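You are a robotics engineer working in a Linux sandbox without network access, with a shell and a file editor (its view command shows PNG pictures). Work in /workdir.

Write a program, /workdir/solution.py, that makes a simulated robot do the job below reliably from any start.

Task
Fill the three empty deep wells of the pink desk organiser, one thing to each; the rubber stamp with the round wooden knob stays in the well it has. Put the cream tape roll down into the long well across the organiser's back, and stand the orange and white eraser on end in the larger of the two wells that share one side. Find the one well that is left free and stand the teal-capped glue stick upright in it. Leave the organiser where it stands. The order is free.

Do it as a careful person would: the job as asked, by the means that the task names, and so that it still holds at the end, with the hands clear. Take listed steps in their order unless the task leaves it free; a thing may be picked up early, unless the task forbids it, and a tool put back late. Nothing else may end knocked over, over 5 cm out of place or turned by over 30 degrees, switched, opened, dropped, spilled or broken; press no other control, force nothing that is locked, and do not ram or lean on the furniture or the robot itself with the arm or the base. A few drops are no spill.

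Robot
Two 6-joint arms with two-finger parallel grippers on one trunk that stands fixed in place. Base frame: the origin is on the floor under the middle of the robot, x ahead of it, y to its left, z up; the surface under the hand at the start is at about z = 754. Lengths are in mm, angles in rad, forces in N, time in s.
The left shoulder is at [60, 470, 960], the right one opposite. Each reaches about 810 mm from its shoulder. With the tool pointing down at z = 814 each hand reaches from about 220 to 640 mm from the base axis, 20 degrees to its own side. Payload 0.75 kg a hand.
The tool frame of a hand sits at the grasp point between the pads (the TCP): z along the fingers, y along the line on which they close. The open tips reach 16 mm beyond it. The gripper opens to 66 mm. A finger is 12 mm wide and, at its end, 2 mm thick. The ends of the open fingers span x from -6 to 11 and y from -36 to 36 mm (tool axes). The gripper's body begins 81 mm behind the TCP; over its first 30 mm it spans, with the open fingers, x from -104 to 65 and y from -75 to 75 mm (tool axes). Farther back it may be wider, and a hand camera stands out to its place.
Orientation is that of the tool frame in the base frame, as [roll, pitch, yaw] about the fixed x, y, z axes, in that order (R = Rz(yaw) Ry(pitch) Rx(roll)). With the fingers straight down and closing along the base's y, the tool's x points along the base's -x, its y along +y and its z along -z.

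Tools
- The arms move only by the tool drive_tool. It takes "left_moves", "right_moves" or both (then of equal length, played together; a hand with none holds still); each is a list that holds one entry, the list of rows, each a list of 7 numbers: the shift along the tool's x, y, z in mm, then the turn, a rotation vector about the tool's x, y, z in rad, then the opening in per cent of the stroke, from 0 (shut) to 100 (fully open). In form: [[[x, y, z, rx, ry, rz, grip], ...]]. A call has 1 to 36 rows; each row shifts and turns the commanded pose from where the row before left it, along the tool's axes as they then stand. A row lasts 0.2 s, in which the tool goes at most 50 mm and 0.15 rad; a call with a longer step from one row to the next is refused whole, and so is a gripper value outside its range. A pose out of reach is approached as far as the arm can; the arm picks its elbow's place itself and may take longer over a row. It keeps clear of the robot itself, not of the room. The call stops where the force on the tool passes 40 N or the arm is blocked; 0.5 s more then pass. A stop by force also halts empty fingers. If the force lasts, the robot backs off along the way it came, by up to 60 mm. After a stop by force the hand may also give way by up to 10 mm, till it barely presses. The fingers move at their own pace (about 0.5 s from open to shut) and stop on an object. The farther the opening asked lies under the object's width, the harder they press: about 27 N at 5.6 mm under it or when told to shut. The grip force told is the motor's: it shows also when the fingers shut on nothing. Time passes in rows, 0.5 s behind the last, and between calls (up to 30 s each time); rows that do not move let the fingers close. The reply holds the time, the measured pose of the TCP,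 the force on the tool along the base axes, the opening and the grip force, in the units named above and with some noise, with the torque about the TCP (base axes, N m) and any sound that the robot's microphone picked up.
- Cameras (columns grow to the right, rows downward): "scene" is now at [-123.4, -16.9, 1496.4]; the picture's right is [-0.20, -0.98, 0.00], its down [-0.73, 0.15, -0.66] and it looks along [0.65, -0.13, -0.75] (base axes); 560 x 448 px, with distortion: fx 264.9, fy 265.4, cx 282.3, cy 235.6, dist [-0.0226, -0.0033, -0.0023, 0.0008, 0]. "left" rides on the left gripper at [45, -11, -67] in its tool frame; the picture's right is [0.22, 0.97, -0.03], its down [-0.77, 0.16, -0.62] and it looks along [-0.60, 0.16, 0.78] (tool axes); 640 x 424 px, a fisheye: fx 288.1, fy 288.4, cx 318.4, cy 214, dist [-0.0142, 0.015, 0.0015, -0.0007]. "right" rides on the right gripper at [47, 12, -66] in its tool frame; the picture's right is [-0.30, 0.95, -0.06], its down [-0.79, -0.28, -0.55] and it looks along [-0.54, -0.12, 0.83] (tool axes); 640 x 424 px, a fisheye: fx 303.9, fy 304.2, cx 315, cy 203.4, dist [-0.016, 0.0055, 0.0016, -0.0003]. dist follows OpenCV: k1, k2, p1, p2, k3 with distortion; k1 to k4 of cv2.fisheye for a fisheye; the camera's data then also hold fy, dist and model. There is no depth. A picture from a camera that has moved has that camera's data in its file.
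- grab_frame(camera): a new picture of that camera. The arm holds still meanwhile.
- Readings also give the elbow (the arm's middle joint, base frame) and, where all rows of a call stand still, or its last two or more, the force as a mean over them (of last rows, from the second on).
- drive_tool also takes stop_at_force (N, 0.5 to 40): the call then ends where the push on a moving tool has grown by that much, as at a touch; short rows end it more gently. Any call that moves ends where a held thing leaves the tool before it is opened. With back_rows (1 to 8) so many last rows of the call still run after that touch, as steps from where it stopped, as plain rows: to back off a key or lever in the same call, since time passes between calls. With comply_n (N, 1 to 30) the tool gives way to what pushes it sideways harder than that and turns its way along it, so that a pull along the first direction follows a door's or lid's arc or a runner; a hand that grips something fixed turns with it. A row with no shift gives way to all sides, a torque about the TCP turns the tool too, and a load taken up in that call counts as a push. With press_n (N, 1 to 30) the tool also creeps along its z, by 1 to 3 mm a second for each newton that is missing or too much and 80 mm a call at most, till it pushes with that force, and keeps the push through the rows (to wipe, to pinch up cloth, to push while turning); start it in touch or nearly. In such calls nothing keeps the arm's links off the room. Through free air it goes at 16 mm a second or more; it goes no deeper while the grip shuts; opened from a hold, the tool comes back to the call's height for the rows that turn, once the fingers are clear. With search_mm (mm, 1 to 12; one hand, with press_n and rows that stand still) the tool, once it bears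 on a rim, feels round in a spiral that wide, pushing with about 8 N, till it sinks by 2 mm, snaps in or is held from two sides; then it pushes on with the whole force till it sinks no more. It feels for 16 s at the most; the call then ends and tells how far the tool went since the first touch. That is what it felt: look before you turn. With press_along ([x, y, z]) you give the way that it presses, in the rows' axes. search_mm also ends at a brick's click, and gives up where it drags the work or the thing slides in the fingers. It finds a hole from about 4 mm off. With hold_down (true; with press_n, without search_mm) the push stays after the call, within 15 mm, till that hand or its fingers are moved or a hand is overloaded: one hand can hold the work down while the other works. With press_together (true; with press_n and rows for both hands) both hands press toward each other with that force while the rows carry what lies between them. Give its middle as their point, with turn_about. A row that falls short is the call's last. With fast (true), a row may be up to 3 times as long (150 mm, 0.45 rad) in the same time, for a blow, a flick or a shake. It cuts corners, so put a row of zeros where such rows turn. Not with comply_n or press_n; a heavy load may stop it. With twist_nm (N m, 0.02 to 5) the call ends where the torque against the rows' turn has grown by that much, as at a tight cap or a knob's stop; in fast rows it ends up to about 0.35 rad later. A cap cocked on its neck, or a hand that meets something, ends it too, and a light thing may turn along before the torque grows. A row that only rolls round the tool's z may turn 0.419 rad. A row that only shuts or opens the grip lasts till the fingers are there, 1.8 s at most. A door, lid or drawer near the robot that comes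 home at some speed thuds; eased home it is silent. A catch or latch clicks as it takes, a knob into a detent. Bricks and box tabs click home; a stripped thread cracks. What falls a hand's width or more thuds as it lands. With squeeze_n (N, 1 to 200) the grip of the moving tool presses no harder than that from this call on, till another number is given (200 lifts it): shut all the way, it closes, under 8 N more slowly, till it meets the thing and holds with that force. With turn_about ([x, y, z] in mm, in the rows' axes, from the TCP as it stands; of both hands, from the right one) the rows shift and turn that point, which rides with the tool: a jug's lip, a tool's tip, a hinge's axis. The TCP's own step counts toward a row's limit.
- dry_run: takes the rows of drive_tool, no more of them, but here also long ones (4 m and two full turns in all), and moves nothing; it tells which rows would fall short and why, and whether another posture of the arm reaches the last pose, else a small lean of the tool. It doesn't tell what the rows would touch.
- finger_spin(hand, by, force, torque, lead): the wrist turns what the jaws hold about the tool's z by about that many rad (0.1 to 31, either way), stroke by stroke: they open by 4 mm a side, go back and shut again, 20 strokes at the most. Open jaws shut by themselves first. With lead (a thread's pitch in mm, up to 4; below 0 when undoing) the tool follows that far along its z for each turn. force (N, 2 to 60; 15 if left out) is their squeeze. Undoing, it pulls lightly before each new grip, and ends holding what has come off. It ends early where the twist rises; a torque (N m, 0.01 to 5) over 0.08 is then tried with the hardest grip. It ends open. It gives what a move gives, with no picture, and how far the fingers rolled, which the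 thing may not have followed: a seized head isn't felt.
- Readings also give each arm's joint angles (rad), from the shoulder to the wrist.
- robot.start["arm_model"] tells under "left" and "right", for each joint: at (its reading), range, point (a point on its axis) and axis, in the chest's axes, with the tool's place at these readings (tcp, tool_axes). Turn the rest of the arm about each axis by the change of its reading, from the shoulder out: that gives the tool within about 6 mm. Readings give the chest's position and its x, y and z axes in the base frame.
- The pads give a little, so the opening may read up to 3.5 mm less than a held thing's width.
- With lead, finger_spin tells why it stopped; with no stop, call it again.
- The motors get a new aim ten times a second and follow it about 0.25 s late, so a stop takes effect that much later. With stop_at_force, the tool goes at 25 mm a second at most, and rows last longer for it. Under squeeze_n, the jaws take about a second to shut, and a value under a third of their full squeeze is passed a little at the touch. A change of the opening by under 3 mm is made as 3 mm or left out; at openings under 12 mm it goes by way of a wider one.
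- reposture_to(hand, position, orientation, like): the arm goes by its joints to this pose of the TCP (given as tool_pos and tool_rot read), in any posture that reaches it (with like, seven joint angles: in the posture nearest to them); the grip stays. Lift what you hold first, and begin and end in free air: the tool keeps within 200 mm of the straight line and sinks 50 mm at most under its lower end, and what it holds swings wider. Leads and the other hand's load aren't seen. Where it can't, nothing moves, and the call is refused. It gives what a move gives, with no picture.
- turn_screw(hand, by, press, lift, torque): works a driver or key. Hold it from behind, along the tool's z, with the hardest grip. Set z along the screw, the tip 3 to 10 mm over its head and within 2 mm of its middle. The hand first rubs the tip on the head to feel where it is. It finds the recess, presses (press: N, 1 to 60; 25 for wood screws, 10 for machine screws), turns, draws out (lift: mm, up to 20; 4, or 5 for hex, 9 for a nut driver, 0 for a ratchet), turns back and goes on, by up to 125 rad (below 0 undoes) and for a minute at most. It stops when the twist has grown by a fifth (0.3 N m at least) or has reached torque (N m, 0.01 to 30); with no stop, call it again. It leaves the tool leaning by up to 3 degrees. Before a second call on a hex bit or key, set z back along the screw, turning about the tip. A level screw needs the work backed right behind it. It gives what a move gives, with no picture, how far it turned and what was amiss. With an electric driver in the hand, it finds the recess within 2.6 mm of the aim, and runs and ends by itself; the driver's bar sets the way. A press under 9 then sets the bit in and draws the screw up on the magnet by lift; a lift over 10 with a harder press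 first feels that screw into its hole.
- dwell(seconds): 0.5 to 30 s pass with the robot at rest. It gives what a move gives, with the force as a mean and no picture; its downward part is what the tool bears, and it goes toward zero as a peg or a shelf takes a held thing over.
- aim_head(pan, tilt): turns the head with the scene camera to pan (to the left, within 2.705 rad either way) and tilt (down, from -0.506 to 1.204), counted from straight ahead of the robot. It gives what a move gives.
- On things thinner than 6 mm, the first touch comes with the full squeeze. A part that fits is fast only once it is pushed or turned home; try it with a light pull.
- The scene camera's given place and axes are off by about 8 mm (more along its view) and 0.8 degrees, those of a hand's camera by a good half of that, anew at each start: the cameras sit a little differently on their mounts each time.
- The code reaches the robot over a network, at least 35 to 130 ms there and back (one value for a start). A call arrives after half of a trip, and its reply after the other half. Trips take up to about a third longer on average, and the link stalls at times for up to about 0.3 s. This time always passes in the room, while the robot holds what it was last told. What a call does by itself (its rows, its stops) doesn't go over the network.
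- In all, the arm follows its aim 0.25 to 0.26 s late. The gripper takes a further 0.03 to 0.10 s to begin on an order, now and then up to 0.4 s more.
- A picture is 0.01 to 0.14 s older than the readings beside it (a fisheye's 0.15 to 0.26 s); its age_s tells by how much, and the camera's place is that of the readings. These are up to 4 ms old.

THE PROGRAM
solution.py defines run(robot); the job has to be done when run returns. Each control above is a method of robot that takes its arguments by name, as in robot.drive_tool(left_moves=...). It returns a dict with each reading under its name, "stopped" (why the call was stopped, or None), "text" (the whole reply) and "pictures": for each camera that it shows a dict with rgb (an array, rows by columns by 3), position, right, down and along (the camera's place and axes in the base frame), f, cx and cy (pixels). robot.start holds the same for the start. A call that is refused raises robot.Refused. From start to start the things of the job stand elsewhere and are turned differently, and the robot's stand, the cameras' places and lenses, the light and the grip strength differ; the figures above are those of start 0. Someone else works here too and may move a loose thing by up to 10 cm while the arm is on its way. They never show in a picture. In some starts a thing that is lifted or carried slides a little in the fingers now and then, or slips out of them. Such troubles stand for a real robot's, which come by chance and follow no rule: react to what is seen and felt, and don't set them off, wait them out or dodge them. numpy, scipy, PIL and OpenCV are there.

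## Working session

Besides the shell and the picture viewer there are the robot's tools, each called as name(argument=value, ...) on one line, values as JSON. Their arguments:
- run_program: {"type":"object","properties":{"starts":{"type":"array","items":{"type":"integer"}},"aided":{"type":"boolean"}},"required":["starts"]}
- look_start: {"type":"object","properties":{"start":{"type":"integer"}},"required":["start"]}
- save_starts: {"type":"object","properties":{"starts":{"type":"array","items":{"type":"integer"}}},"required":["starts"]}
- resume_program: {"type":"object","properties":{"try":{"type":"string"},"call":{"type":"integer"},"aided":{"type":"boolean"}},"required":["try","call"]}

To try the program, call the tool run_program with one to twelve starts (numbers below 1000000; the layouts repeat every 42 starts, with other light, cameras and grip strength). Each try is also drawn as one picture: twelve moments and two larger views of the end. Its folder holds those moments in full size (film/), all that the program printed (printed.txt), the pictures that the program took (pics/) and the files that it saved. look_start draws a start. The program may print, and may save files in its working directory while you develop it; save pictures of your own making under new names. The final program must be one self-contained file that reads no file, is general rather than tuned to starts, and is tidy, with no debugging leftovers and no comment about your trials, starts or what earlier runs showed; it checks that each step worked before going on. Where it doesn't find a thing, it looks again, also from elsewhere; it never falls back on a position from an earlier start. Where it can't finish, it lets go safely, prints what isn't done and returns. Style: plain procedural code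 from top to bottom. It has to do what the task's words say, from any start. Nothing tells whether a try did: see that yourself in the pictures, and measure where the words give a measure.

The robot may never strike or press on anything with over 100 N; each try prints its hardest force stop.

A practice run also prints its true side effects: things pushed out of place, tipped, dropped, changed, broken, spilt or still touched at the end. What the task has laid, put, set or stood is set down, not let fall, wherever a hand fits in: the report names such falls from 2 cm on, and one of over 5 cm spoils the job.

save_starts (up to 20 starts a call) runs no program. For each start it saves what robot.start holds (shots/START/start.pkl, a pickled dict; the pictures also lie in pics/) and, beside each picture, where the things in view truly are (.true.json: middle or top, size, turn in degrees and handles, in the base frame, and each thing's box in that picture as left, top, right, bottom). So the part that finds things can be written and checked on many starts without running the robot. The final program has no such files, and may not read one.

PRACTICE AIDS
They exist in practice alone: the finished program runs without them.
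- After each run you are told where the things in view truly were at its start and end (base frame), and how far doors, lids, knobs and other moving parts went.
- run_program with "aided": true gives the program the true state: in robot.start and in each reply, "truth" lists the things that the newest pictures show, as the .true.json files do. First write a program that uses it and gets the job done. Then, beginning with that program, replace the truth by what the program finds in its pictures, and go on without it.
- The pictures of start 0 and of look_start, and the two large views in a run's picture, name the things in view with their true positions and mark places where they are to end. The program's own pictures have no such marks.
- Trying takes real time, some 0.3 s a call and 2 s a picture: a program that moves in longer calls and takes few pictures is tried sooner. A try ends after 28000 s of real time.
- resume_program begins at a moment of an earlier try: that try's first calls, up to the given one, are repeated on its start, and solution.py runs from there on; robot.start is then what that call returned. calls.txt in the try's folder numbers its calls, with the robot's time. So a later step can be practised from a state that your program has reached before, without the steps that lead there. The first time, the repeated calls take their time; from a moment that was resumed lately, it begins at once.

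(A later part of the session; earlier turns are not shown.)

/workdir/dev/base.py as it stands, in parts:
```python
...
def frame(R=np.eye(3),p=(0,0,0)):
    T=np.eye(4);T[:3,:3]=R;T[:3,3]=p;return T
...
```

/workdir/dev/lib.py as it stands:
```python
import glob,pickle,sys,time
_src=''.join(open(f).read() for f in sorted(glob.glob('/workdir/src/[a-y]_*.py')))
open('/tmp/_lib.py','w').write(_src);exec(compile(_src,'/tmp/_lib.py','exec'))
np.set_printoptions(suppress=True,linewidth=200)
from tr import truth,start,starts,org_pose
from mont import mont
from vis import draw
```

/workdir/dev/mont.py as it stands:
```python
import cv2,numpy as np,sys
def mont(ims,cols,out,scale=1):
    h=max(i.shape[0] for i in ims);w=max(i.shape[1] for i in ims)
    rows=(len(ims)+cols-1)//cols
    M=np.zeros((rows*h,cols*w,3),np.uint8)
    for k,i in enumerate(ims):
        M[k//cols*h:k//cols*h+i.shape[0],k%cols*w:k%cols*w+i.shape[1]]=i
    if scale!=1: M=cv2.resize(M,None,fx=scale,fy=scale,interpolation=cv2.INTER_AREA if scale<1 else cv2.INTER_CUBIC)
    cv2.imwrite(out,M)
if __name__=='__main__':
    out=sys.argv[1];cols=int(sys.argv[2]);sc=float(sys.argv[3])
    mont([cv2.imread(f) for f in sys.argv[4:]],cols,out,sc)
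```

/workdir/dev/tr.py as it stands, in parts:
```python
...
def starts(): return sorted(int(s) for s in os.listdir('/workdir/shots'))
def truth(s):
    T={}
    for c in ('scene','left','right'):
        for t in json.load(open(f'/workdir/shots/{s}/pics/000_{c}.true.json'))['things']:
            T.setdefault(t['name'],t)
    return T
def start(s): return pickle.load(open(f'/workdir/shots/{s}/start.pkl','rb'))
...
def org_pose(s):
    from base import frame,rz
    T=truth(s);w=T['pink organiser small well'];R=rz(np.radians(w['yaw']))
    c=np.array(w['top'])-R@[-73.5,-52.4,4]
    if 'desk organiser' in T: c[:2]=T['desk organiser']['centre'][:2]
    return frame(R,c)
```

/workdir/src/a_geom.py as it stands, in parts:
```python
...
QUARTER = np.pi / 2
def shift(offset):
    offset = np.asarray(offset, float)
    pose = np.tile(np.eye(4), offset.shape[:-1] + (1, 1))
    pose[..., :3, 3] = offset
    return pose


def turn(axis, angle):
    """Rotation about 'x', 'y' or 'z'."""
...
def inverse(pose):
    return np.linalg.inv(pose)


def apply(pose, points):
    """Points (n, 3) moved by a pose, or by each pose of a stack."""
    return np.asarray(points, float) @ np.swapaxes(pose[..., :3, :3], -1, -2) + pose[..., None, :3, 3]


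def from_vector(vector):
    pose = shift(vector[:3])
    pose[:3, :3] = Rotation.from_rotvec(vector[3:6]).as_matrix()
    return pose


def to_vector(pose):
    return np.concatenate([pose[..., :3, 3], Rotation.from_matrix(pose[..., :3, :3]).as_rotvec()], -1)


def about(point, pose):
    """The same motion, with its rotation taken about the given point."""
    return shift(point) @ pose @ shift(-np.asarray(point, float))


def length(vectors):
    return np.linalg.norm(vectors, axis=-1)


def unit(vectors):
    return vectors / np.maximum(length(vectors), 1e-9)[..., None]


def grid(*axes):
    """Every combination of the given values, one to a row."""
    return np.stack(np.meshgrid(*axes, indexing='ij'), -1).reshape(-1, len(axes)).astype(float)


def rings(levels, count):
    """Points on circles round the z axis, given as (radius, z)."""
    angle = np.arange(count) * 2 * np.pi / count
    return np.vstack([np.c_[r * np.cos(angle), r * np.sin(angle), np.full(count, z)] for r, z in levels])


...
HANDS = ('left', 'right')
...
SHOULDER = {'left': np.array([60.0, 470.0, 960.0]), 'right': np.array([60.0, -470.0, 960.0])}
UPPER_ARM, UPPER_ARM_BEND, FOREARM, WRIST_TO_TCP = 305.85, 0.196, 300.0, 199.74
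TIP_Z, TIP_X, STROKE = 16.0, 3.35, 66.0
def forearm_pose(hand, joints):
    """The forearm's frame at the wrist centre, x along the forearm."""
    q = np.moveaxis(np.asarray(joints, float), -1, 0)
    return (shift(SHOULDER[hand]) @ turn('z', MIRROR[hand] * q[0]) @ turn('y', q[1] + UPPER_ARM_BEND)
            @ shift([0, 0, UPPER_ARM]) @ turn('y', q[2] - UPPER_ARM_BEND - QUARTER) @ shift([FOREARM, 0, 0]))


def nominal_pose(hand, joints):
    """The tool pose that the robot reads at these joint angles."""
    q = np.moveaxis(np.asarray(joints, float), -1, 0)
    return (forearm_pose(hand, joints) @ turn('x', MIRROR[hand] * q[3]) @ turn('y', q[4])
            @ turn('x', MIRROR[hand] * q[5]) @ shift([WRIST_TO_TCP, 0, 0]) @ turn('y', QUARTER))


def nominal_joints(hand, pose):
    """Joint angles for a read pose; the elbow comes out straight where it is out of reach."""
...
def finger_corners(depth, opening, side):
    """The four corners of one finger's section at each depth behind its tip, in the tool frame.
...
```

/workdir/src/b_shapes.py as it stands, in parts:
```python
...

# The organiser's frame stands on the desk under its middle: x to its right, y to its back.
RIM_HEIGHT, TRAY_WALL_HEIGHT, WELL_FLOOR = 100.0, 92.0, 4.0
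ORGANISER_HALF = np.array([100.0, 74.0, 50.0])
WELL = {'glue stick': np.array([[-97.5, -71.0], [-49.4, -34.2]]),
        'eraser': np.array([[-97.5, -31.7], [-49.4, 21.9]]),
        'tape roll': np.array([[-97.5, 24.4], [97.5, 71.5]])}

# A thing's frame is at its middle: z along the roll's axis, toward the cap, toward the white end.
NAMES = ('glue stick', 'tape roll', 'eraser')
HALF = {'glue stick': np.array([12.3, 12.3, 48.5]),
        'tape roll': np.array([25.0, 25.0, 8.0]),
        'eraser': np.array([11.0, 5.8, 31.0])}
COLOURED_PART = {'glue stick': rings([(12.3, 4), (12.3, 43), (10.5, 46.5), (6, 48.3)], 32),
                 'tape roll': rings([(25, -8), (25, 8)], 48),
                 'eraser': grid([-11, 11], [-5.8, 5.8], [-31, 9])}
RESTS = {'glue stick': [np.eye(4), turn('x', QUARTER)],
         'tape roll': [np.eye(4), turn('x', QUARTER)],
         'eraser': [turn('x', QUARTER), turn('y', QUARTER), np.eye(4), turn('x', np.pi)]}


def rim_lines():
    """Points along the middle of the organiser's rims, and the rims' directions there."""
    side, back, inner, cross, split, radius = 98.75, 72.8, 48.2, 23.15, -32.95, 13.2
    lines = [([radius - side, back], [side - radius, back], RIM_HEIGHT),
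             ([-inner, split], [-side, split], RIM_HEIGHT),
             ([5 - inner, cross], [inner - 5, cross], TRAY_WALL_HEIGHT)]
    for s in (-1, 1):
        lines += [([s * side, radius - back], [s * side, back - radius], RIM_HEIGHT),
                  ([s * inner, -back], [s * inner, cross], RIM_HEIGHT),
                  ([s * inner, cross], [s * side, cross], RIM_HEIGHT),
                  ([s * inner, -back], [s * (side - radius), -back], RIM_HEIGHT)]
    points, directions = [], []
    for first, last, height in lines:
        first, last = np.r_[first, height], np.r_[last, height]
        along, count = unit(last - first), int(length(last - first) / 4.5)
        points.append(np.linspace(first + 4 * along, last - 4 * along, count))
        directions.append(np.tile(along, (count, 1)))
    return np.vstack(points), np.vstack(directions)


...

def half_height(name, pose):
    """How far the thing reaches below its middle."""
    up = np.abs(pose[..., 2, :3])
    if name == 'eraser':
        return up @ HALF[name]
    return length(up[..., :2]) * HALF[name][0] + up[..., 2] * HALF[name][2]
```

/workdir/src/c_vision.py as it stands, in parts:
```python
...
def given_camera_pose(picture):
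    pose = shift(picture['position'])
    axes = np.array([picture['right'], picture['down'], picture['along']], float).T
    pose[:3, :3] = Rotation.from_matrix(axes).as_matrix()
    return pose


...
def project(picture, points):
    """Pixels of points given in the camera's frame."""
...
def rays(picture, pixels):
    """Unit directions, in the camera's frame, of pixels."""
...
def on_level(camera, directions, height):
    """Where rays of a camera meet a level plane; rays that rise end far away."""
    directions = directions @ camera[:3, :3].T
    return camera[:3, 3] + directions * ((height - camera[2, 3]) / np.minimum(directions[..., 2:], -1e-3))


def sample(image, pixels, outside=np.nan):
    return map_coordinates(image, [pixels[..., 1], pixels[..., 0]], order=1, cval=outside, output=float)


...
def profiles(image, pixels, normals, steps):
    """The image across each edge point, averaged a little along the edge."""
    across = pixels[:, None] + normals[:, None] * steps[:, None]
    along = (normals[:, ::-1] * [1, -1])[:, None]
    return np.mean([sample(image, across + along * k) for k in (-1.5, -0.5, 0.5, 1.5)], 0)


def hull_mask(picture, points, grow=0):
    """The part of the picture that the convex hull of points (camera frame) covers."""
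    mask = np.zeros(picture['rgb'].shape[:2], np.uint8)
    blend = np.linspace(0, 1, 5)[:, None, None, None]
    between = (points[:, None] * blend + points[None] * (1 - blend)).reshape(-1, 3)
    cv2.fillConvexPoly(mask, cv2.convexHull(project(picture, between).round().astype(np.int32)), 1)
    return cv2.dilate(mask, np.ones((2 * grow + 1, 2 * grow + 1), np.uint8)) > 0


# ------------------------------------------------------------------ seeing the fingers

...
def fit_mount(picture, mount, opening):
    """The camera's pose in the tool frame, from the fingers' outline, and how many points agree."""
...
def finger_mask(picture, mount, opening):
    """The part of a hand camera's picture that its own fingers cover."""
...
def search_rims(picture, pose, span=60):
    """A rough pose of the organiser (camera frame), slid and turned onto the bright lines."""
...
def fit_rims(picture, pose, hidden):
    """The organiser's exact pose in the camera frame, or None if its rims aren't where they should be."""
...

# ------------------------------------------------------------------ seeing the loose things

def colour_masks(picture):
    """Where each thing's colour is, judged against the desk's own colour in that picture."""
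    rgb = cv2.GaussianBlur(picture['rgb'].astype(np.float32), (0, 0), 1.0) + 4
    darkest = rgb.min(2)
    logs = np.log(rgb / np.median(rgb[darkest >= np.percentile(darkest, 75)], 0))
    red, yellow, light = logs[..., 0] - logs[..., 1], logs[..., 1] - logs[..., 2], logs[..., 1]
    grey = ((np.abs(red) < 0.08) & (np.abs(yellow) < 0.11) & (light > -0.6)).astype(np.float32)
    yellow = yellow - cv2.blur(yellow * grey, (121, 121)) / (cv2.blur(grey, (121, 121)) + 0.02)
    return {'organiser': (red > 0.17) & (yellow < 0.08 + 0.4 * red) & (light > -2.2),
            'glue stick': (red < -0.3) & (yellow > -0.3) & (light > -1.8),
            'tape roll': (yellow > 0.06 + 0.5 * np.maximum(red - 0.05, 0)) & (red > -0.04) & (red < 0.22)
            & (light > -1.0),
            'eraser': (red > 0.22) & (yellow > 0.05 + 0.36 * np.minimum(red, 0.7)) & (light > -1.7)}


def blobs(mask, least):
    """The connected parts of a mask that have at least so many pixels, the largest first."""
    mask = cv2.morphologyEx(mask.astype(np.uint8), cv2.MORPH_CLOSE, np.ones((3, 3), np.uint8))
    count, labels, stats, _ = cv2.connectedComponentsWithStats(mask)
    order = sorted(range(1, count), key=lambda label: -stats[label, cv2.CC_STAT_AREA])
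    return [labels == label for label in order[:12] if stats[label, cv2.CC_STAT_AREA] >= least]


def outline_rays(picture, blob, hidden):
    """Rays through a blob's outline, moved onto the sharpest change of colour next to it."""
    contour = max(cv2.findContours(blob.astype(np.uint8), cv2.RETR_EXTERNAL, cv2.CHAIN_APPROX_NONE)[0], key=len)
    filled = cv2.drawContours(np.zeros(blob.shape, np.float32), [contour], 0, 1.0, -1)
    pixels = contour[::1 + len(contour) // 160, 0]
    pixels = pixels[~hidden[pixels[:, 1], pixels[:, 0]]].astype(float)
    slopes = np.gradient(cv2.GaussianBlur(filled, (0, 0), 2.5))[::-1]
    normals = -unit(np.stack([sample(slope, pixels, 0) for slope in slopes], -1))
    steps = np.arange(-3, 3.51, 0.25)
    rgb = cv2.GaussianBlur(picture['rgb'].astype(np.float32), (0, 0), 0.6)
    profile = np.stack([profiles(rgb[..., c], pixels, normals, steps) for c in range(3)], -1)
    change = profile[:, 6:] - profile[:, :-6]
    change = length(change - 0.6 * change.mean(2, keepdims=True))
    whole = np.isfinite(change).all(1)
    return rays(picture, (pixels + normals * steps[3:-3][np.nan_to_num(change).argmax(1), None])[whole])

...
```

```bash
cd /workdir && python3 - <<'E'
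import re
s=open('src/b_shapes.py').read()
a=s.index("# The organiser's frame");b=s.index("def rim_lines")
s=s[:a]+'''# The organiser's frame stands on the desk under its middle: x to its right, y to its back.
RIM_HEIGHT, TRAY_WALL_HEIGHT, WELL_FLOOR = 100.0, 92.0, 4.0
CORNER_CENTRE, CORNER_RADIUS = np.array([85.5, 59.5]), 12.0
ORGANISER_BOX = grid([-100, 100], [-74, 74], [0, RIM_HEIGHT])
WELL = {'glue stick': np.array([[-97.5, -71.0], [-49.4, -34.2]]),
        'eraser': np.array([[-97.5, -31.7], [-49.4, 21.9]]),
        'tape roll': np.array([[-97.5, 24.4], [97.5, 71.5]])}

# A thing's frame is at its middle: z along the roll's axis, toward the cap, toward the white end.
NAMES = ('glue stick', 'tape roll', 'eraser')
HALF = {'glue stick': np.array([12.3, 12.3, 48.5]),
        'tape roll': np.array([25.0, 25.0, 8.0]),
        'eraser': np.array([11.0, 5.8, 31.0])}
SURFACE = {'glue stick': rings([(12.3, z) for z in np.linspace(-48.5, 48.5, 4)], 12),
           'tape roll': rings([(25, -8), (25, 8)], 24),
           'eraser': grid([-11, 11], [-5.8, 5.8], np.linspace(-31, 31, 4))}
RESTS = {'glue stick': [np.eye(4), turn('x', QUARTER)],
         'tape roll': [np.eye(4), turn('x', QUARTER)],
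         'eraser': [turn('x', QUARTER), turn('y', QUARTER), np.eye(4), turn('x', np.pi)],
         'organiser': [np.eye(4)]}

# What is coloured on each thing, as convex pieces. A flat piece has the way that it faces.
SOLID = (0, 0, 0)
COLOURED = {'glue stick': [(rings([(12.1, 12), (12.3, 47), (11, 48.5)], 32), SOLID)],
            'tape roll': [(rings([(25, -8), (25, 8)], 48), SOLID)]
            + [(rings([(25, 8 * s)], 48), (0, 0, s)) for s in (-1, 1)],
            'eraser': [(grid([11 * s], [-5.8, 5.8], [-29.5, 8.1]), (s, 0, 0)) for s in (-1, 1)]
            + [(grid([-11, 11], [5.8 * s], [-29.5, 8.1]), (0, s, 0)) for s in (-1, 1)],
            'organiser': [(np.vstack([rings([(14.4, 0), (14.4, RIM_HEIGHT)], 8) + corner * [*CORNER_CENTRE, 0]
                                      for corner in grid([-1, 1], [-1, 1], [0])]), SOLID)]}
COLOURED_POINTS = {name: np.vstack([points for points, _ in pieces]) for name, pieces in COLOURED.items()}


'''+s[b:]
a=s.index("def half_height")
s=s[:a]+'''def resting(name, pose, level):
    """The pose raised or lowered till the thing rests on that level."""
    pose = pose.copy()
    pose[..., 2, 3] += level - apply(pose, SURFACE.get(name, ORGANISER_BOX))[..., 2].min(-1)
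    return pose


def wall_gap(name, x, y):
    """How far points (organiser's frame) are inside the walls of this thing's well."""
    (left, front), (right, back) = WELL[name]
    corner = np.hypot(np.maximum(np.abs(x) - CORNER_CENTRE[0], 0), np.maximum(np.abs(y) - CORNER_CENTRE[1], 0))
    straight = np.minimum(np.minimum(x - left, right - x), np.minimum(y - front, back - y))
    return np.where(corner > 0, np.minimum(straight, CORNER_RADIUS - corner), straight)


'''
open('src/b_shapes.py','w').write(s)

s=open('src/c_vision.py').read()
a=s.index("def hull_mask");b=s.index("# ------------------------------------------------------------------ seeing the fingers")
s=s[:a]+'''def hull_mask(picture, corners, grow=0):
    """The part of the picture that the convex hull of a few corners (camera frame) covers."""
    mask = np.zeros(picture['rgb'].shape[:2], np.uint8)
    between = np.linspace(corners[:, None], corners[None], 7).reshape(-1, 3)
    between = between[between[:, 2] > 0]
    if len(between) > 2:
        cv2.fillConvexPoly(mask, cv2.convexHull(project(picture, between).round().astype(np.int32)), 1)
    return grown(mask, grow)


def grown(mask, pixels):
    return cv2.dilate(mask.astype(np.uint8), np.ones((2 * pixels + 1, 2 * pixels + 1), np.uint8)) > 0


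'''+s[b:]
a=s.index("# ------------------------------------------------------------------ seeing the loose things")
s=s[:a]+'''# ------------------------------------------------------------------ seeing the loose things

def tints(picture):
    """How much redder, yellower and lighter than the desk each pixel is, as logarithms."""
    rgb = cv2.GaussianBlur(picture['rgb'].astype(np.float32), (0, 0), 1.0) + 4
    darkest = rgb.min(2)
    logs = np.log(rgb / np.median(rgb[darkest >= np.percentile(darkest, 75)], 0))
    red, yellow, light = logs[..., 0] - logs[..., 1], logs[..., 1] - logs[..., 2], logs[..., 1]
    grey = ((np.abs(red) < 0.08) & (np.abs(yellow) < 0.11) & (light > -0.6)).astype(np.float32)
    return red, yellow - cv2.blur(yellow * grey, (121, 121)) / (cv2.blur(grey, (121, 121)) + 0.02), light


def colour_mask(view, name):
    red, yellow, light = view['tints']
    if name == 'organiser':
        return (red > 0.17) & (yellow < 0.08 + 0.4 * red) & (light > -2.2)
    if name == 'glue stick':
        return (red < -0.3) & (yellow > -0.3) & (light > -1.8)
    if name == 'tape roll':
        return (yellow > 0.06 + 0.5 * np.maximum(red - 0.05, 0)) & (red > -0.04) & (red < 0.22) & (light > -1.0)
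    orange = yellow > 0.05 + 0.36 * np.minimum(red, 0.7)
    return (red > 0.22) & (orange | ~view['organiser']) & (light > -2.0)


def blobs(mask, least):
    """The connected parts of a mask that have at least so many pixels, the largest first."""
    mask = cv2.morphologyEx(mask.astype(np.uint8), cv2.MORPH_CLOSE, np.ones((3, 3), np.uint8))
    count, labels, stats, _ = cv2.connectedComponentsWithStats(mask)
    order = sorted(range(1, count), key=lambda label: -stats[label, cv2.CC_STAT_AREA])
    return [labels == label for label in order[:8] if stats[label, cv2.CC_STAT_AREA] >= least]


def outline_rays(view, blob):
    """Rays through a blob's outline, moved onto the sharpest change of colour next to it."""
    contour = max(cv2.findContours(blob.astype(np.uint8), cv2.RETR_EXTERNAL, cv2.CHAIN_APPROX_NONE)[0], key=len)
    filled = cv2.drawContours(np.zeros(blob.shape, np.float32), [contour], 0, 1.0, -1)
    pixels = contour[::1 + len(contour) // 160, 0]
    pixels = pixels[~view['hidden'][pixels[:, 1], pixels[:, 0]]].astype(float)
    slopes = np.gradient(cv2.GaussianBlur(filled, (0, 0), 2.5))[::-1]
    normals = -unit(np.stack([sample(slope, pixels, 0) for slope in slopes], -1))
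    steps = np.arange(-3, 3.51, 0.25)
    rgb = cv2.GaussianBlur(view['picture']['rgb'].astype(np.float32), (0, 0), 0.6)
    profile = np.stack([profiles(rgb[..., c], pixels, normals, steps) for c in range(3)], -1)
    change = profile[:, 6:] - profile[:, :-6]
    change = length(change - 0.6 * change.mean(2, keepdims=True))
    whole = np.isfinite(change).all(1)
    return rays(view['picture'], (pixels + normals * steps[3:-3][np.nan_to_num(change).argmax(1), None])[whole])


def hull_misfit(outline, points):
    """The angle by which each ray passes outside the convex hull of points (camera frame)."""
    middle = unit(points.mean(0))
    flat = points / (points @ middle)[:, None]
    hull = points[cv2.convexHull(flat[:, :2].astype(np.float32) * 1000, returnPoints=False)[:, 0]]
    normals = unit(np.cross(hull, np.roll(hull, 1, 0)))
    return (outline @ (normals * -np.sign(normals @ middle)[:, None]).T).max(1)


def outline_misfit(name, outline, pose):
    """The angle from each ray to the nearest border of the thing's colour, at a pose in the camera frame."""
    eye = -pose[:3, 3] @ pose[:3, :3]
    misfits = np.array([np.ones(len(outline))] + [hull_misfit(outline, apply(pose, points))
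                                                  for points, faces in COLOURED[name]
                                                  if (eye - points[0]) @ faces >= 0])
    return misfits[np.abs(misfits).argmin(0), np.arange(len(outline))]


def fit_outline(view, name, outline, pose_at, spread):
    """Fits the numbers of pose_at, which gives the thing's pose in the camera frame, to its outline.

    Each number is expected near 0, within its spread. Gives the pose and a cost that is near 0 for
    a perfect fit and 1 or more for none.
    """
    spread, scale = np.asarray(spread, float), view['picture']['f']

    def misfit(numbers, soft):
        off = outline_misfit(name, outline, pose_at(numbers)) * scale
        return np.r_[np.sign(off) * soft * np.sqrt(np.log1p((off / soft) ** 2)), 1.5 * numbers / spread]

    numbers = np.zeros(len(spread))
    for soft in (5.0, 0.7):
        numbers = least_squares(misfit, numbers, args=(soft,), x_scale=spread, max_nfev=20, ftol=1e-3).x
    pose = pose_at(numbers)
    off = outline_misfit(name, outline, pose) * scale
    return pose, np.mean(off ** 2 / (off ** 2 + 1.5))


def hull_area(pixels):
    return cv2.contourArea(cv2.convexHull(pixels.astype(np.float32)))


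def white_end_contrast(view, pose):
    """How much lighter the lying eraser's white end is than the shadow round it, if it has this pose."""
    flat = np.abs(pose[2, :3]) < 0.5
    border = np.vstack([grid([-1, 1], [-1, 1], np.linspace(0.45, 0.9, 5)), grid([-0.4, 0.4], [-0.4, 0.4], [1])])
    top = np.where(flat, border * (HALF['eraser'] - 2.5), pose[2, :3] * HALF['eraser'])
    foot = np.where(flat, border * (HALF['eraser'] + 1.5), -pose[2, :3] * HALF['eraser'])
    light = np.where(view['hidden'], np.nan, view['tints'][2])
    contrast = sample(light, pixels_of(view, apply(pose, top))) - sample(light, pixels_of(view, apply(pose, foot)))
    return np.clip(np.nan_to_num(contrast, nan=0.1), -0.4, 0.4).mean()


def pixels_of(view, points):
    return project(view['picture'], apply(inverse(view['camera']), points))


def find_on_desk(view, name, level, mask):
    """The pose of a thing that rests on a level and shows in the mask of its colour, or None."""
    to_camera = inverse(view['camera'])
    best, least = None, 0.6
    for blob in blobs(mask, 12):
        pixels, outline = np.argwhere(blob)[:, ::-1], outline_rays(view, blob)
        if len(outline) < 10:
            continue
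        whole = not (blob & view['hidden']).any()
        direction, area = rays(view['picture'], pixels.mean(0)), hull_area(pixels) + len(outline) / 2
        for rank, rest in enumerate(RESTS[name]):
            guesses = resting(name, turn('z', np.arange(24) * np.pi / 12) @ rest, level)
            middles = apply(guesses, COLOURED_POINTS[name]).mean(1)
            guesses = shift(on_level(view['camera'], direction, middles[0, 2]) - middles) @ guesses
            rough = [np.abs(outline_misfit(name, outline, to_camera @ guess)).mean() for guess in guesses]
            for guess in guesses[np.argmin(rough) % 12::12]:
                if not 0.25 < area / hull_area(pixels_of(view, apply(guess, COLOURED_POINTS[name]))) < 1.8:
                    continue
                pose, cost = fit_outline(view, name, outline, lambda n: to_camera @ slid(guess, n), [20, 20, 1])
                pose = view['camera'] @ pose
                filled = area / hull_area(pixels_of(view, apply(pose, COLOURED_POINTS[name])))
                cost += 0.08 * (rank > 0) + max(0, (0.75 if whole else 0.45) - filled)
                if name == 'eraser' and rank < 2:
                    cost += 0.1 - min(white_end_contrast(view, pose), 0.15)
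                if cost < least:
                    best, least = pose, cost
    return best


'''
open('src/c_vision.py','w').write(s)
s=open('src/a_geom.py').read()
s=s.replace('''def length(vectors):''','''def slid(pose, motion):
    """The pose slid by x and y and turned about the vertical."""
    return shift([*motion[:2], 0]) @ about(pose[:3, 3], turn('z', motion[2])) @ pose


def length(vectors):''')
open('src/a_geom.py','w').write(s)
E
cat > src/d_clear.py <<'E'
# ------------------------------------------------------------------ reaching and keeping clear

JOINT_LOW = np.array([-2.9, -1.7, 0.47, -1.6, 0.35, -2.95])
JOINT_HIGH = np.array([2.9, 1.18, 2.9, 1.6, 2.13, 2.95])
PARKED = np.array([0.3, -0.5, 1.8, 0.0, 1.75, 0.3])


def box_points(low, high):
    """Points spread over the faces of a box."""
    points = grid(*[np.linspace(a, b, int((b - a) / 31) + 2) for a, b in zip(low, high)])
    return points[((points == low) | (points == high)).any(1)]


# The gripper's rail, motor, camera and wrist in the tool frame, and the forearm in its own frame.
BODY = np.vstack([box_points([-40, -76, -100], [28, 76, -72]), box_points([-104, -26, -140], [-44, 26, -81]),
                  box_points([45, -28, -111], [70, 28, -62]), rings([(42, z) for z in (-130, -165, -200, -230)], 8)])
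FOREARM_POINTS = apply(turn('y', -QUARTER), rings([(32, z) for z in np.linspace(25, FOREARM, 11)], 6))
PLATFORM = grid([-400, 185], [-600, 600], [835])
ARM_BASE = grid([-80, 80], [-80, 80], [40])
DIVIDER = grid([-9, 9], [-5, 700], [215])


def true_pose(arm, joints):
    """Where the tool really is at these joint readings."""
    return shift(arm['errors'][6:]) @ nominal_pose(arm['hand'], joints + arm['errors'][:6])


def joints_for(arm, pose):
    return nominal_joints(arm['hand'], shift(-arm['errors'][6:]) @ pose) - arm['errors'][:6]


def joint_room(joints):
    """The least angle that is left to a joint's limit; below 0 the pose is out of reach."""
    return np.minimum(joints - JOINT_LOW, JOINT_HIGH - joints).min(-1)


def finger_points(opening, spacing=12):
    """Points along the fingers' edges and under their carriages, in the tool frame."""
    depths = np.arange(0, 62, spacing)
    return np.vstack([finger_corners(depths, opening, side).reshape(-1, 3) for side in (-1, 1)]
                     + [grid([-40, -6, 27], side * (opening / 2 + np.array([0, 27])), [-55]) for side in (-1, 1)])


def obstacles(cell, arm, apart_from=None):
    """The corner points of all that an arm has to keep off, but for the desk."""
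    found = [PLATFORM] + [SHOULDER[hand] + ARM_BASE for hand in HANDS]
    found += [apply(true_pose(other, other['joints']), BODY) for other in cell['arms'] if other is not arm]
    found += [apply(pose, SURFACE[name]) for name, pose in cell['things'].items() if name != apart_from]
    found += [apply(cell[name], points) for name, points in (('organiser', ORGANISER_BOX), ('divider', DIVIDER))
              if name in cell]
    return found


def gap_to(obstacle_list, points):
    """The least distance of each set of points from upright boxes round the obstacles."""
    x, y, z = np.ascontiguousarray(np.moveaxis(points, -1, 0), np.float32)
    least = np.full(x.shape[:-1], np.inf)
    for corners in obstacle_list:
        (mx, my), (long, wide), angle = cv2.minAreaRect(corners[:, :2].astype(np.float32))
        c, s = float(np.cos(np.radians(angle))), float(np.sin(np.radians(angle)))
        beside = np.maximum(np.abs(c * x + s * y - (c * mx + s * my)) - long / 2,
                            np.abs(c * y - s * x - (c * my - s * mx)) - wide / 2)
        least = np.minimum(least, np.maximum(beside, z - float(corners[:, 2].max())).min(-1))
    return least


def arm_gap(arm, joints, tool_points, obstacle_list):
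    """How far the forearm, the gripper's body and more points of the tool stay from the obstacles."""
    gaps, tool_points = [], np.vstack([tool_points, BODY])
    for part in np.array_split(joints.reshape(-1, 6), 1 + joints.size // 1500):
        forearm = apply(forearm_pose(arm['hand'], part + arm['errors'][:6]), FOREARM_POINTS) + arm['errors'][6:]
        gaps.append(gap_to(obstacle_list, np.concatenate([apply(true_pose(arm, part), tool_points), forearm], 1)))
    return np.concatenate(gaps).reshape(joints.shape[:-1])


def desk_slab(cell, height=0):
    return grid([-2000, 2000], [-2000, 2000], [cell['desk'] + height])


def free_path(cell, arm, goal):
    """A short, smooth way through joint space that keeps well off everything, or None."""
    points = finger_points(arm['opening'])
    if arm['holds']:
        points = np.vstack([points, apply(arm['held at'], SURFACE[arm['holds']])])
    obstacle_list = obstacles(cell, arm) + [desk_slab(cell)]
    share = np.linspace(0, 1, 33)[:, None]
    straight, bulges = np.linspace(arm['joints'], goal, 33), 4 * share * (1 - share) * np.c_[1 - share, share]
    chance, detour = np.random.default_rng(0), np.zeros((2, 6))
    for count, scale in ((1, 0), (80, 0.5), (60, 0.3), (40, 0.15), (80, 0.5), (60, 0.2)):
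        detours = detour + chance.normal(0, 1, (count, 2, 6)) * np.linspace(0, scale, count)[:, None, None]
        paths = straight + bulges @ detours
        gaps = arm_gap(arm, paths, points, obstacle_list)
        wanted = np.minimum(gaps[:, :1] + 80 * length(paths - paths[:, :1]),
                            gaps[:, -1:] + 80 * length(paths - paths[:, -1:]))
        short = np.maximum(np.minimum(wanted, 35 + arm['doubt']) - gaps, 0).max(1)
        beyond = np.maximum(np.minimum(joint_room(straight), 0) - joint_room(paths), 0).max(1)
        best = np.argmin(short + 1000 * beyond + 8 * length(np.diff(paths, axis=1)).sum(1))
        detour = detours[best]
        if short[best] < 5:
            break
    return paths[best] if gaps[best].min() > min(8 + arm['doubt'], *gaps[best, [0, -1]] - 2) else None


E
cat > src/e_motion.py <<'E'
# ------------------------------------------------------------------ moving

# A joint stays behind its command by about PLAY, and the shoulder sags the more the farther it reaches.
PLAY = np.array([0.002, 0.015, 0.004, 0.002, 0.002, 0.003])
SAG_PER_MM = np.array([0, 9e-5, 0, 0, 0, 0])


def read_pose(reply, hand):
    pose = shift(reply[hand + '_tool_pos'])
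    pose[:3, :3] = Rotation.from_euler('xyz', reply[hand + '_tool_rot']).as_matrix()
    return pose


def note_readings(arm, reply):
    arm['joints'] = nominal_joints(arm['hand'], read_pose(reply, arm['hand']))
    arm['opening'] = reply[arm['hand'] + '_grip_width']


def new_arm(start, hand):
    mount = inverse(read_pose(start, hand)) @ given_camera_pose(start['pictures'][hand])
    arm = {'hand': hand, 'given mount': mount, 'mount': mount, 'errors': np.zeros(9), 'doubt': 30.0,
           'sightings': [], 'way': np.zeros(6), 'grip': 100.0, 'holds': None}
    note_readings(arm, start)
    arm['command'] = arm['joints']
    return arm


def send(cell, arm, commands):
    """Drives through commanded joint angles. Raises RuntimeError if the robot stops on the way."""
    poses = nominal_pose(arm['hand'], np.vstack([arm['command'], commands]))
    rows = np.c_[to_vector(inverse(poses[:-1]) @ poses[1:]), np.full(len(commands), arm['grip'])]
    for part in np.array_split(np.arange(len(rows)), -(-len(rows) // 36)):
        reply = cell['robot'].drive_tool(**{arm['hand'] + '_moves': [rows[part].tolist()]})
        note_readings(arm, reply)
        arm['command'] = commands[part[-1]]
        if reply['stopped']:
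            arm['command'], arm['way'] = arm['joints'], np.zeros(6)
            raise RuntimeError('the %s arm was stopped: %s' % (arm['hand'], reply['stopped']))


def follow(cell, arm, path, speed):
    """Moves along joint readings, easing in and out, with commands that make up for play and sag.

    The path begins at the present readings. At speed 1 a row goes 30 mm or turns by 0.11 rad.
    """
    poses = nominal_pose(arm['hand'], path)
    steps = to_vector(inverse(poses[:-1]) @ poses[1:])
    effort = np.max([length(steps[:, :3]) / 30, length(steps[:, 3:]) / 0.11,
                     np.abs(np.diff(path, axis=0)).max(1) / 0.13], 0)
    along = np.r_[0, np.cumsum(effort + 1e-9)]
    count = int(along[-1] / speed) + 4
    pace = np.minimum(np.minimum(np.arange(count), np.arange(count)[::-1]) + 1, 4)
    marks = np.r_[0, np.cumsum(pace)] / pace.sum() * along[-1]
    path = np.stack([np.interp(marks, along, joint) for joint in path.T], 1)
    ways = [arm['way']]
    for step in np.diff(path, axis=0):
        ways.append(np.clip(ways[-1] + step / 0.0007, -1, 1))
    gripper = apply(nominal_pose(arm['hand'], path), [[0, 0, -130]])[:, 0]
    lead = path + PLAY * ways - length((gripper - SHOULDER[arm['hand']])[:, :2])[:, None] * SAG_PER_MM
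    arm['way'] = ways[-1]
    send(cell, arm, (arm['command'] + lead - lead[0])[[*range(1, count + 1), count]])


def tip_error(arm, joints):
    """How far the fingertips, and what they may hold, are from where these readings would have them."""
    points = [[0, 0, TIP_Z], [0, 25, 0], [0, -25, 0], [0, 0, 70]]
    here, there = apply(nominal_pose(arm['hand'], [arm['joints'], joints]), points)
    return length(here - there).max()


def settle(cell, arm, joints, tolerance):
    for _ in range(6):
        if tip_error(arm, joints) < tolerance:
            return
        off = joints - arm['joints']
        follow(cell, arm, np.array([arm['joints'], arm['joints'] + off * (np.abs(off) > 0.0008)]), 0.4)


def travel(cell, arm, joints, tolerance=15):
    """Goes through free air to these joint readings, once the other arm is out of the way."""
    for other in cell['arms']:
        if other is not arm and joints is not PARKED and tip_error(other, PARKED) > 40:
            travel(cell, other, PARKED)
    path = free_path(cell, arm, joints)
    if path is None:
        raise RuntimeError('the %s arm has no free way' % arm['hand'])
    follow(cell, arm, path, 1.0)
    settle(cell, arm, joints, tolerance)


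def glide(cell, arm, pose, tolerance, speed=0.3):
    """Takes the tool along a straight line to a pose."""
    here = true_pose(arm, arm['joints'])
    way = to_vector(inverse(here) @ pose)
    path = joints_for(arm, np.array([here @ from_vector(way * share) for share in np.linspace(0, 1, 13)]))
    follow(cell, arm, path, speed)
    settle(cell, arm, path[-1], tolerance)


def set_opening(cell, arm, opening):
    arm['grip'] = float(np.clip(100 * opening / STROKE, 0, 100))
    send(cell, arm, np.tile(arm['command'], (3, 1)))


E
cat > src/f_survey.py <<'E'
# ------------------------------------------------------------------ looking

USUAL_DESK_HEIGHT = 754.0
ERROR_SPREAD = np.array([0.012, 0.01, 0.014, 0.035, 0.025, 0.03, 5, 5, 5])


def place_view(cell, view, camera):
    """Gives a view its camera's pose, and with it the part of the picture that the organiser covers."""
    view['camera'], view['organiser'] = camera, np.zeros_like(view['hidden'])
    if 'organiser' in cell:
        view['organiser'] = hull_mask(view['picture'], apply(inverse(camera) @ cell['organiser'], ORGANISER_BOX), 3)


def take_view(cell, arm=None):
    """A picture from an arm's camera, or from the head's, with all that is known about it."""
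    source = arm['hand'] if arm else 'scene'
    picture = cell['robot'].grab_frame(camera=source)['pictures'][source]
    view, camera = {'picture': picture, 'tints': tints(picture)}, given_camera_pose(picture)
    red, _, light = view['tints']
    black = (light < -1.3) & (np.abs(red) < 0.15)
    view['hidden'] = grown(np.pad(black[1:-1, 1:-1], 1, constant_values=True), 2)
    if arm:
        if arm['mount'] is arm['given mount']:
            mount, agreeing = fit_mount(picture, arm['mount'], arm['opening'])
            if agreeing >= 45:
                arm['mount'] = mount
        view['hidden'] |= finger_mask(picture, arm['mount'], arm['opening'])
        view['joints'] = nominal_joints(source, camera @ inverse(arm['given mount']))
        camera = true_pose(arm, view['joints']) @ arm['mount']
    place_view(cell, view, camera)
    return view


def viewpoints(cell, arm, target, distances, floor):
    """Joint readings at which the camera has a point in view, with the hand so high over the desk."""
    chance, count = cell['chance'], 3000
    eye = arm['mount'][:3, 3]
    sight = eye + unit([0, 0, 55] - eye) * chance.uniform(*distances, (count, 1))
    poses = (shift(target) @ turn('z', chance.uniform(-np.pi, np.pi, count))
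             @ turn('y', np.pi + chance.uniform(0, 0.9, count))
             @ turn('z', chance.uniform(-np.pi, np.pi, count)) @ shift(-sight))
    joints, eyes = joints_for(arm, poses), apply(poses, [eye])[:, 0]
    steepness = unit(eyes - target)[:, 2]
    in_the_way = [corners for corners in obstacles(cell, arm) if gap_to([corners], target[None]) > 5]
    good = (joint_room(joints) > 0.08) & (steepness > 0.7)
    good &= gap_to(in_the_way, np.linspace(eyes, target, 20, axis=1)[:, :-2]) > 12
    joints, steepness = joints[good], steepness[good]
    clear = arm_gap(arm, joints, finger_points(STROKE), obstacles(cell, arm) + [desk_slab(cell, floor)])
    return joints[clear > 20 + arm['doubt']], steepness[clear > 20 + arm['doubt']]


# ------------------------------------------------------------------ surveying the desk

def within_reach(view, level):
    """The part of a picture that shows the desk where an arm could get to it."""
    rows, columns = view['hidden'].shape
    pixels = np.stack(np.meshgrid(np.arange(1.5, columns, 4), np.arange(1.5, rows, 4)), -1)
    points = on_level(view['camera'], rays(view['picture'], pixels), level + 50)
    near = np.min([length(points - SHOULDER[hand]) for hand in HANDS], 0) < 950
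    return cv2.resize(near.astype(np.uint8), (columns, rows)) > 0


def spot_organiser(cell, view):
    """The organiser's rough pose in the head's picture, or None. Its light tray tells front from back."""
    mask = colour_mask(view, 'organiser') & within_reach(view, cell['desk'])
    pose = find_on_desk(view, 'organiser', cell['desk'], mask)
    if pose is None:
        return None
    ways = pose @ turn('z', [0, np.pi])
    tray = pixels_of(view, apply(ways, grid(np.linspace(-35, 35, 8), np.linspace(-60, -35, 4), [TRAY_WALL_HEIGHT])))
    return ways[sample(view['tints'][2], tray, -1).mean(1).argmax()]


def note_things(cell, view, names):
    """Notes where the view shows these things on the desk, and gives the names of those that it shows."""
    reach, seen = within_reach(view, cell['desk']), []
    for name in names:
        pose = find_on_desk(view, name, cell['desk'], colour_mask(view, name) & reach)
        if pose is not None and gap_to([apply(cell['organiser'], ORGANISER_BOX)], pose[None, :3, 3]) > 0:
            cell['things'][name] = pose
            seen.append(name)
    return seen


def look_over_desk(cell):
    """Finds the organiser and the things roughly, turning the head till it has the organiser."""
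    pan, tilt = cell['robot'].start['head pan, tilt']
    for aim in ((pan, tilt), (0.0, 0.85), (0.9, 0.7), (-0.9, 0.7), (1.7, 0.7), (-1.7, 0.7)):
        cell['robot'].aim_head(pan=aim[0], tilt=aim[1])
        view = take_view(cell)
        pose = spot_organiser(cell, view)
        if pose is not None:
            cell['organiser'] = pose
            place_view(cell, view, view['camera'])
            note_things(cell, view, NAMES)
            return view
    raise RuntimeError('the organiser is nowhere in view')


def sight_organiser(cell, view):
    """The organiser's exact pose in a hand camera's frame, or None."""
    expected = inverse(view['camera']) @ cell['organiser']
    seen = fit_rims(view['picture'], expected, view['hidden'])
    if seen is None:
        seen = fit_rims(view['picture'], search_rims(view['picture'], expected), view['hidden'])
    return seen


def fit_errors(cell):
    """Fits the organiser's pose and the errors of the arms' readings to all sightings of the organiser."""
    def misfit(numbers):
        organiser = shift([0, 0, numbers[3]]) @ slid(cell['organiser'], numbers)
        parts = []
        for arm, errors in zip(cell['arms'], numbers[4:].reshape(2, 9)):
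            parts.append(errors / ERROR_SPREAD)
            for joints, seen in arm['sightings']:
                off = inverse(true_pose({**arm, 'errors': errors}, joints)) @ organiser @ inverse(arm['mount'] @ seen)
                parts.append(to_vector(about([0, 0, -80], off)) / [0.5, 0.5, 0.5, 0.003, 0.003, 0.003])
        return np.concatenate(parts)

    numbers = np.concatenate([np.zeros(4)] + [arm['errors'] for arm in cell['arms']])
    numbers = least_squares(misfit, numbers, loss='soft_l1', f_scale=2.5,
                            x_scale=np.r_[10, 10, 0.05, 10, ERROR_SPREAD, ERROR_SPREAD]).x
    cell['organiser'] = shift([0, 0, numbers[3]]) @ slid(cell['organiser'], numbers)
    cell['desk'] = cell['organiser'][2, 3]
    for arm, errors in zip(cell['arms'], numbers[4:].reshape(2, 9)):
        arm['errors'] = errors


def calibrate(cell, arm):
    """Looks at the organiser from several sides, to learn where it is and where the tool truly is."""
    for _ in range(16):
        rim = apply(cell['organiser'], [[0, -20, RIM_HEIGHT]])[0]
        joints, _ = viewpoints(cell, arm, rim, (190, 380), 110 if 'divider' in cell else DIVIDER[0, 2])
        if not len(joints):
            break
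        novelty = [length((joints - earlier) * [3, 2, 1, 2, 2, 0.7]) for earlier, _ in arm['sightings']]
        travel(cell, arm, joints[np.argmax(np.min(novelty or [0], 0) - 0.15 * length(joints - arm['joints']))], 40)
        view = take_view(cell, arm)
        seen = sight_organiser(cell, view)
        if seen is not None:
            arm['sightings'].append((view['joints'], seen))
            fit_errors(cell)
            arm['doubt'] /= 2
        if len(arm['sightings']) >= 7 and arm['mount'] is not arm['given mount']:
            arm['doubt'] = 0.0
            return
    raise RuntimeError('the %s hand gets no clear view of the organiser' % arm['hand'])


E
cd dev && cat > t.py <<'E'
from lib import *
class R:
    def __init__(s,d): s.start=d
    def __getattr__(s,n): return lambda **k:s.start
for s in starts():
    d=start(s);cell={'robot':R(d),'desk':754.,'things':{}}
    t0=time.time();view=take_view(cell);P=spot_organiser(cell,view);O=org_pose(s);T=truth(s)
    if P is None: print(s,'none');continue
    e=to_vector(inverse(O)@P);cell['organiser']=P;place_view(cell,view,view['camera']);note_things(cell,view,NAMES)
    print(s,e[:2].round(),np.degrees(e[5]).round(),[(n[0],(cell['things'][n][:3,3]-T[n]['centre']-[0,0,754-O[2,3]]).round().astype(int).tolist()) if n in cell['things'] and n in T else None for n in NAMES],round(time.time()-t0,1))
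E
python3 t.py
```

```text
0 [12.  5.] -0.0 [('g', [3, -12, 0]), ('t', [1, -10, 0]), ('e', [1, -13, 0])] 0.2
1 [9. 5.] -1.0 [('g', [7, -5, 0]), ('t', [-1, -2, 17]), ('e', [4, -8, 0])] 0.3
2 [ -2. -30.] -0.0 [('g', [-25, 4, 0]), ('t', [-33, 17, 0]), ('e', [-30, 12, 0])] 0.3
3 [-19. -20.] -3.0 [('g', [-22, 11, 0]), ('t', [-44, 12, 17]), ('e', [-26, 17, 0])] 0.5
4 [2. 8.] -1.0 [('g', [35, 4, -36]), ('t', [7, -1, 0]), ('e', [9, 1, 0])] 0.4
5 [0. 6.] -1.0 [('g', [10, 0, 0]), ('t', [8, 4, 0]), ('e', [8, 10, 0])] 0.3
6 [  5. -26.] -2.0 [('g', [-20, -11, 1]), ('t', [-29, -4, 17]), ('e', [-28, 6, 0])] 0.3
7 [ 1. -4.] -1.0 [('g', [17, 9, -36]), ('t', [-3, -1, 0]), ('e', [-4, -2, 1])] 0.7
8 [-4.  3.] -1.0 [('g', [1, 3, 1]), ('t', [566, -582, 0]), ('e', [4, 2, 1])] 0.3
9 [11. -9.] -2.0 [('g', [-1, -12, 0]), ('t', [-34, -10, 17]), ('e', [-9, -13, 0])] 0.2
10 [14. 17.] -0.0 [('g', [16, -9, 0]), ('t', [719, -450, 0]), ('e', [14, -10, 1])] 0.5
11 [  0. -12.] -3.0 [('g', [12, -1, -37]), ('t', [-32, 0, 17]), ('e', [-10, 0, 0])] 0.4
12 [10.  3.] 1.0 [('g', [0, -9, 1]), ('t', [749, 248, 0]), ('e', [2, -8, 0])] 0.3
13 [ 3. -5.] -0.0 [('g', [-4, -4, -1]), ('t', [-4, -2, 0]), ('e', [-4, 1, 0])] 0.9
14 [-14.  14.] 0.0 [('g', [78, 55, -36]), ('t', [-22, 4, 17]), ('e', [5, 15, 0])] 0.3
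15 [  7. -18.] -0.0 [('g', [14, -5, -36]), ('t', [-33, -7, 17]), ('e', [-12, -2, 0])] 0.3
16 [  7. -17.] 1.0 [('g', [8, 2, -37]), ('t', [-22, -3, 17]), ('e', [-10, -13, 0])] 0.2
17 [-19.   0.] -2.0 [('g', [13, 29, -37]), ('t', [742, 882, 0]), ('e', [-6, 18, 0])] 0.5
18 [4. 9.] 2.0 [('g', [8, -7, 0]), ('t', [10, -7, 0]), ('e', [10, -5, 0])] 0.3
19 [-1. -6.] 1.0 [('g', [-6, -3, -1]), None, ('e', [-3, 1, 0])] 0.3
20 [ -3. -26.] -3.0 [('g', [-20, -6, 0]), ('t', [-21, -4, 0]), ('e', [-20, -1, 1])] 0.6
21 [7. 4.] 1.0 [('g', [1, -8, -1]), ('t', [525, -482, 17]), ('e', [2, -4, 0])] 0.4
22 [ -9. -10.] -3.0 [None, ('t', [4, -10, 0]), ('e', [3, -20, 1])] 0.4
23 [ -8. -20.] 2.0 [('g', [5, 7, -36]), ('t', [-17, -1, 17]), ('e', [-13, 28, 1])] 0.7
24 [55. -7.] 58.0 [('g', [21, 21, -37]), ('t', [-9, -18, 0]), ('e', [3, -16, 5])] 0.4
25 [-2.  3.] 6.0 [('g', [28, 6, -37]), ('t', [602, 387, 17]), ('e', [9, 5, 0])] 0.5
26 [-5. 20.] 0.0 [('g', [15, 7, 0]), ('t', [7, -4, 17]), ('e', [18, 3, 0])] 0.3
27 [-14. -21.] -0.0 [('g', [-9, 19, 1]), ('t', [-11, 22, 0]), ('e', [-10, 22, 0])] 0.5
28 [ -8. -20.] 2.0 [('g', [-15, 12, 0]), ('t', [-14, 13, 0]), ('e', [-14, 17, 0])] 0.2
29 [-6.  8.] 3.0 [('g', [13, 0, 1]), ('t', [15, 1, 0]), ('e', [11, 7, 0])] 0.4
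30 [ -7. -20.] -3.0 [('g', [-18, 1, 0]), ('t', [-20, 2, 0]), ('e', [-19, 3, 0])] 0.5
31 [ 14. -12.] 2.0 [('g', [-13, -9, 0]), ('t', [600, -528, 0]), ('e', [-18, -1, 0])] 0.5
32 [  2. -11.] -0.0 [('g', [-6, -3, 0]), ('t', [-7, 0, 0]), ('e', [-10, 1, 0])] 0.3
33 none
34 [ 6. -3.] 1.0 [('g', [-6, -6, 1]), ('t', [-6, -7, 0]), ('e', [-5, -8, 0])] 0.4
35 [  4. -18.] 6.0 [('g', [-15, -9, 1]), ('t', [-13, -5, 0]), ('e', [-11, 4, 0])] 0.3
36 [ -4. -16.] -3.0 [('g', [8, 5, -36]), ('t', [-16, 4, 0]), ('e', [-18, 13, 0])] 0.6
37 [-1. -6.] 4.0 [('g', [-5, -3, 1]), ('t', [-5, 0, 0]), ('e', [-2, 2, 0])] 0.4
38 [  5. -20.] 1.0 [('g', [-12, 2, 1]), ('t', [-16, 3, 0]), ('e', [-12, 6, 0])] 0.4
39 [-0. -4.] -0.0 [('g', [-4, 2, 0]), ('t', [-13, 5, 17]), ('e', [-3, -1, 0])] 0.4
40 [  8. -24.] 4.0 [('g', [-18, -2, 1]), ('t', [459, -303, 0]), ('e', [-17, 10, 1])] 0.5
41 [  1. -12.] -1.0 [('g', [-8, -1, 0]), ('t', [-20, 3, 17]), ('e', [-5, 0, 0])] 0.2
42 [-9. 21.] 0.0 [('g', [18, 5, 0]), ('t', [10, 10, 17]), ('e', [29, 23, 0])] 0.3
43 [-6. -0.] -0.0 [('g', [-1, 9, 0]), ('t', [687, -662, 0]), ('e', [-3, 11, 0])] 0.4
44 [ 3. -8.] 0.0 [('g', [-6, -3, 0]), ('t', [-7, -1, 0]), ('e', [-8, 0, 0])] 0.3
84 [-11.  -4.] 2.0 [('g', [-4, 8, 1]), ('t', [-3, 4, 0]), ('e', [3, 10, 0])] 0.5
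85 [-0. -4.] -1.0 [('g', [-3, 3, 1]), ('t', [-10, 9, 17]), ('e', [-5, 3, 0])] 0.4
1000 [ 15. -17.] 2.0 [('g', [6, -2, -36]), ('t', [-16, -12, 0]), ('e', [-15, -11, 0])] 0.4
1001 [ -7. -11.] 2.0 [('g', [-3, 9, 1]), ('t', [671, -997, 0]), ('e', [-9, 14, 0])] 0.5
1002 [-10.   3.] -2.0 [('g', [29, 19, -36]), ('t', [2, 12, 0]), ('e', [1, 15, 0])] 0.2
5003 [7. 7.] 1.0 [('g', [6, -8, -1]), ('t', [7, -7, 0]), ('e', [6, -7, 0])] 0.3
5004 [  2. -12.] 1.0 [('g', [-8, -9, 0]), ('t', [552, -338, 0]), ('e', [-9, -1, 0])] 0.4
70005 [-7.  6.] 0.0 [('g', [4, 1, -1]), ('t', [6, 7, 0]), ('e', [7, 6, 0])] 0.7
70006 [ 5. -4.] 0.0 [('g', [22, 11, -36]), ('t', [640, 710, 0]), ('e', [-4, -2, 0])] 0.5
123457 [-12. -10.] -0.0 [('g', [-5, 8, 0]), None, ('e', [-4, 13, 0])] 0.3
999999 [11. -7.] 1.0 [('g', [10, -5, -37]), ('t', [634, -772, 0]), ('e', [-7, 0, 0])] 0.3
```

```bash
cd /workdir/dev && cat > t.py <<'E'
from lib import *
class R:
    def __init__(s,d): s.start=d
    def __getattr__(s,n): return lambda **k:s.start
ims=[]
for s in range(42):
    d=start(s);O=org_pose(s);cell={'robot':R(d),'desk':O[2,3],'things':{},'organiser':O}
    view=take_view(cell)
    G=grid(np.arange(-500,100,2.5),np.arange(200,-450,-2.5),[0]).reshape(240,260,3).transpose(1,0,2)
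    uv=pixels_of(view,apply(O,G)).astype(np.float32)
    im=cv2.remap(view['picture']['rgb'][...,::-1].copy(),uv[...,0],uv[...,1],cv2.INTER_CUBIC)
    im=np.clip(im*(190/np.percentile(im,85)),0,255).astype(np.uint8)
    cv2.rectangle(im,(160,50),(239,110),(0,255,0),1);cv2.putText(im,str(s),(2,14),0,0.5,(0,255,255),1)
    ims.append(im)
mont(ims,7,'m1.png')
E
python3 t.py
```

```text
(no output)
```

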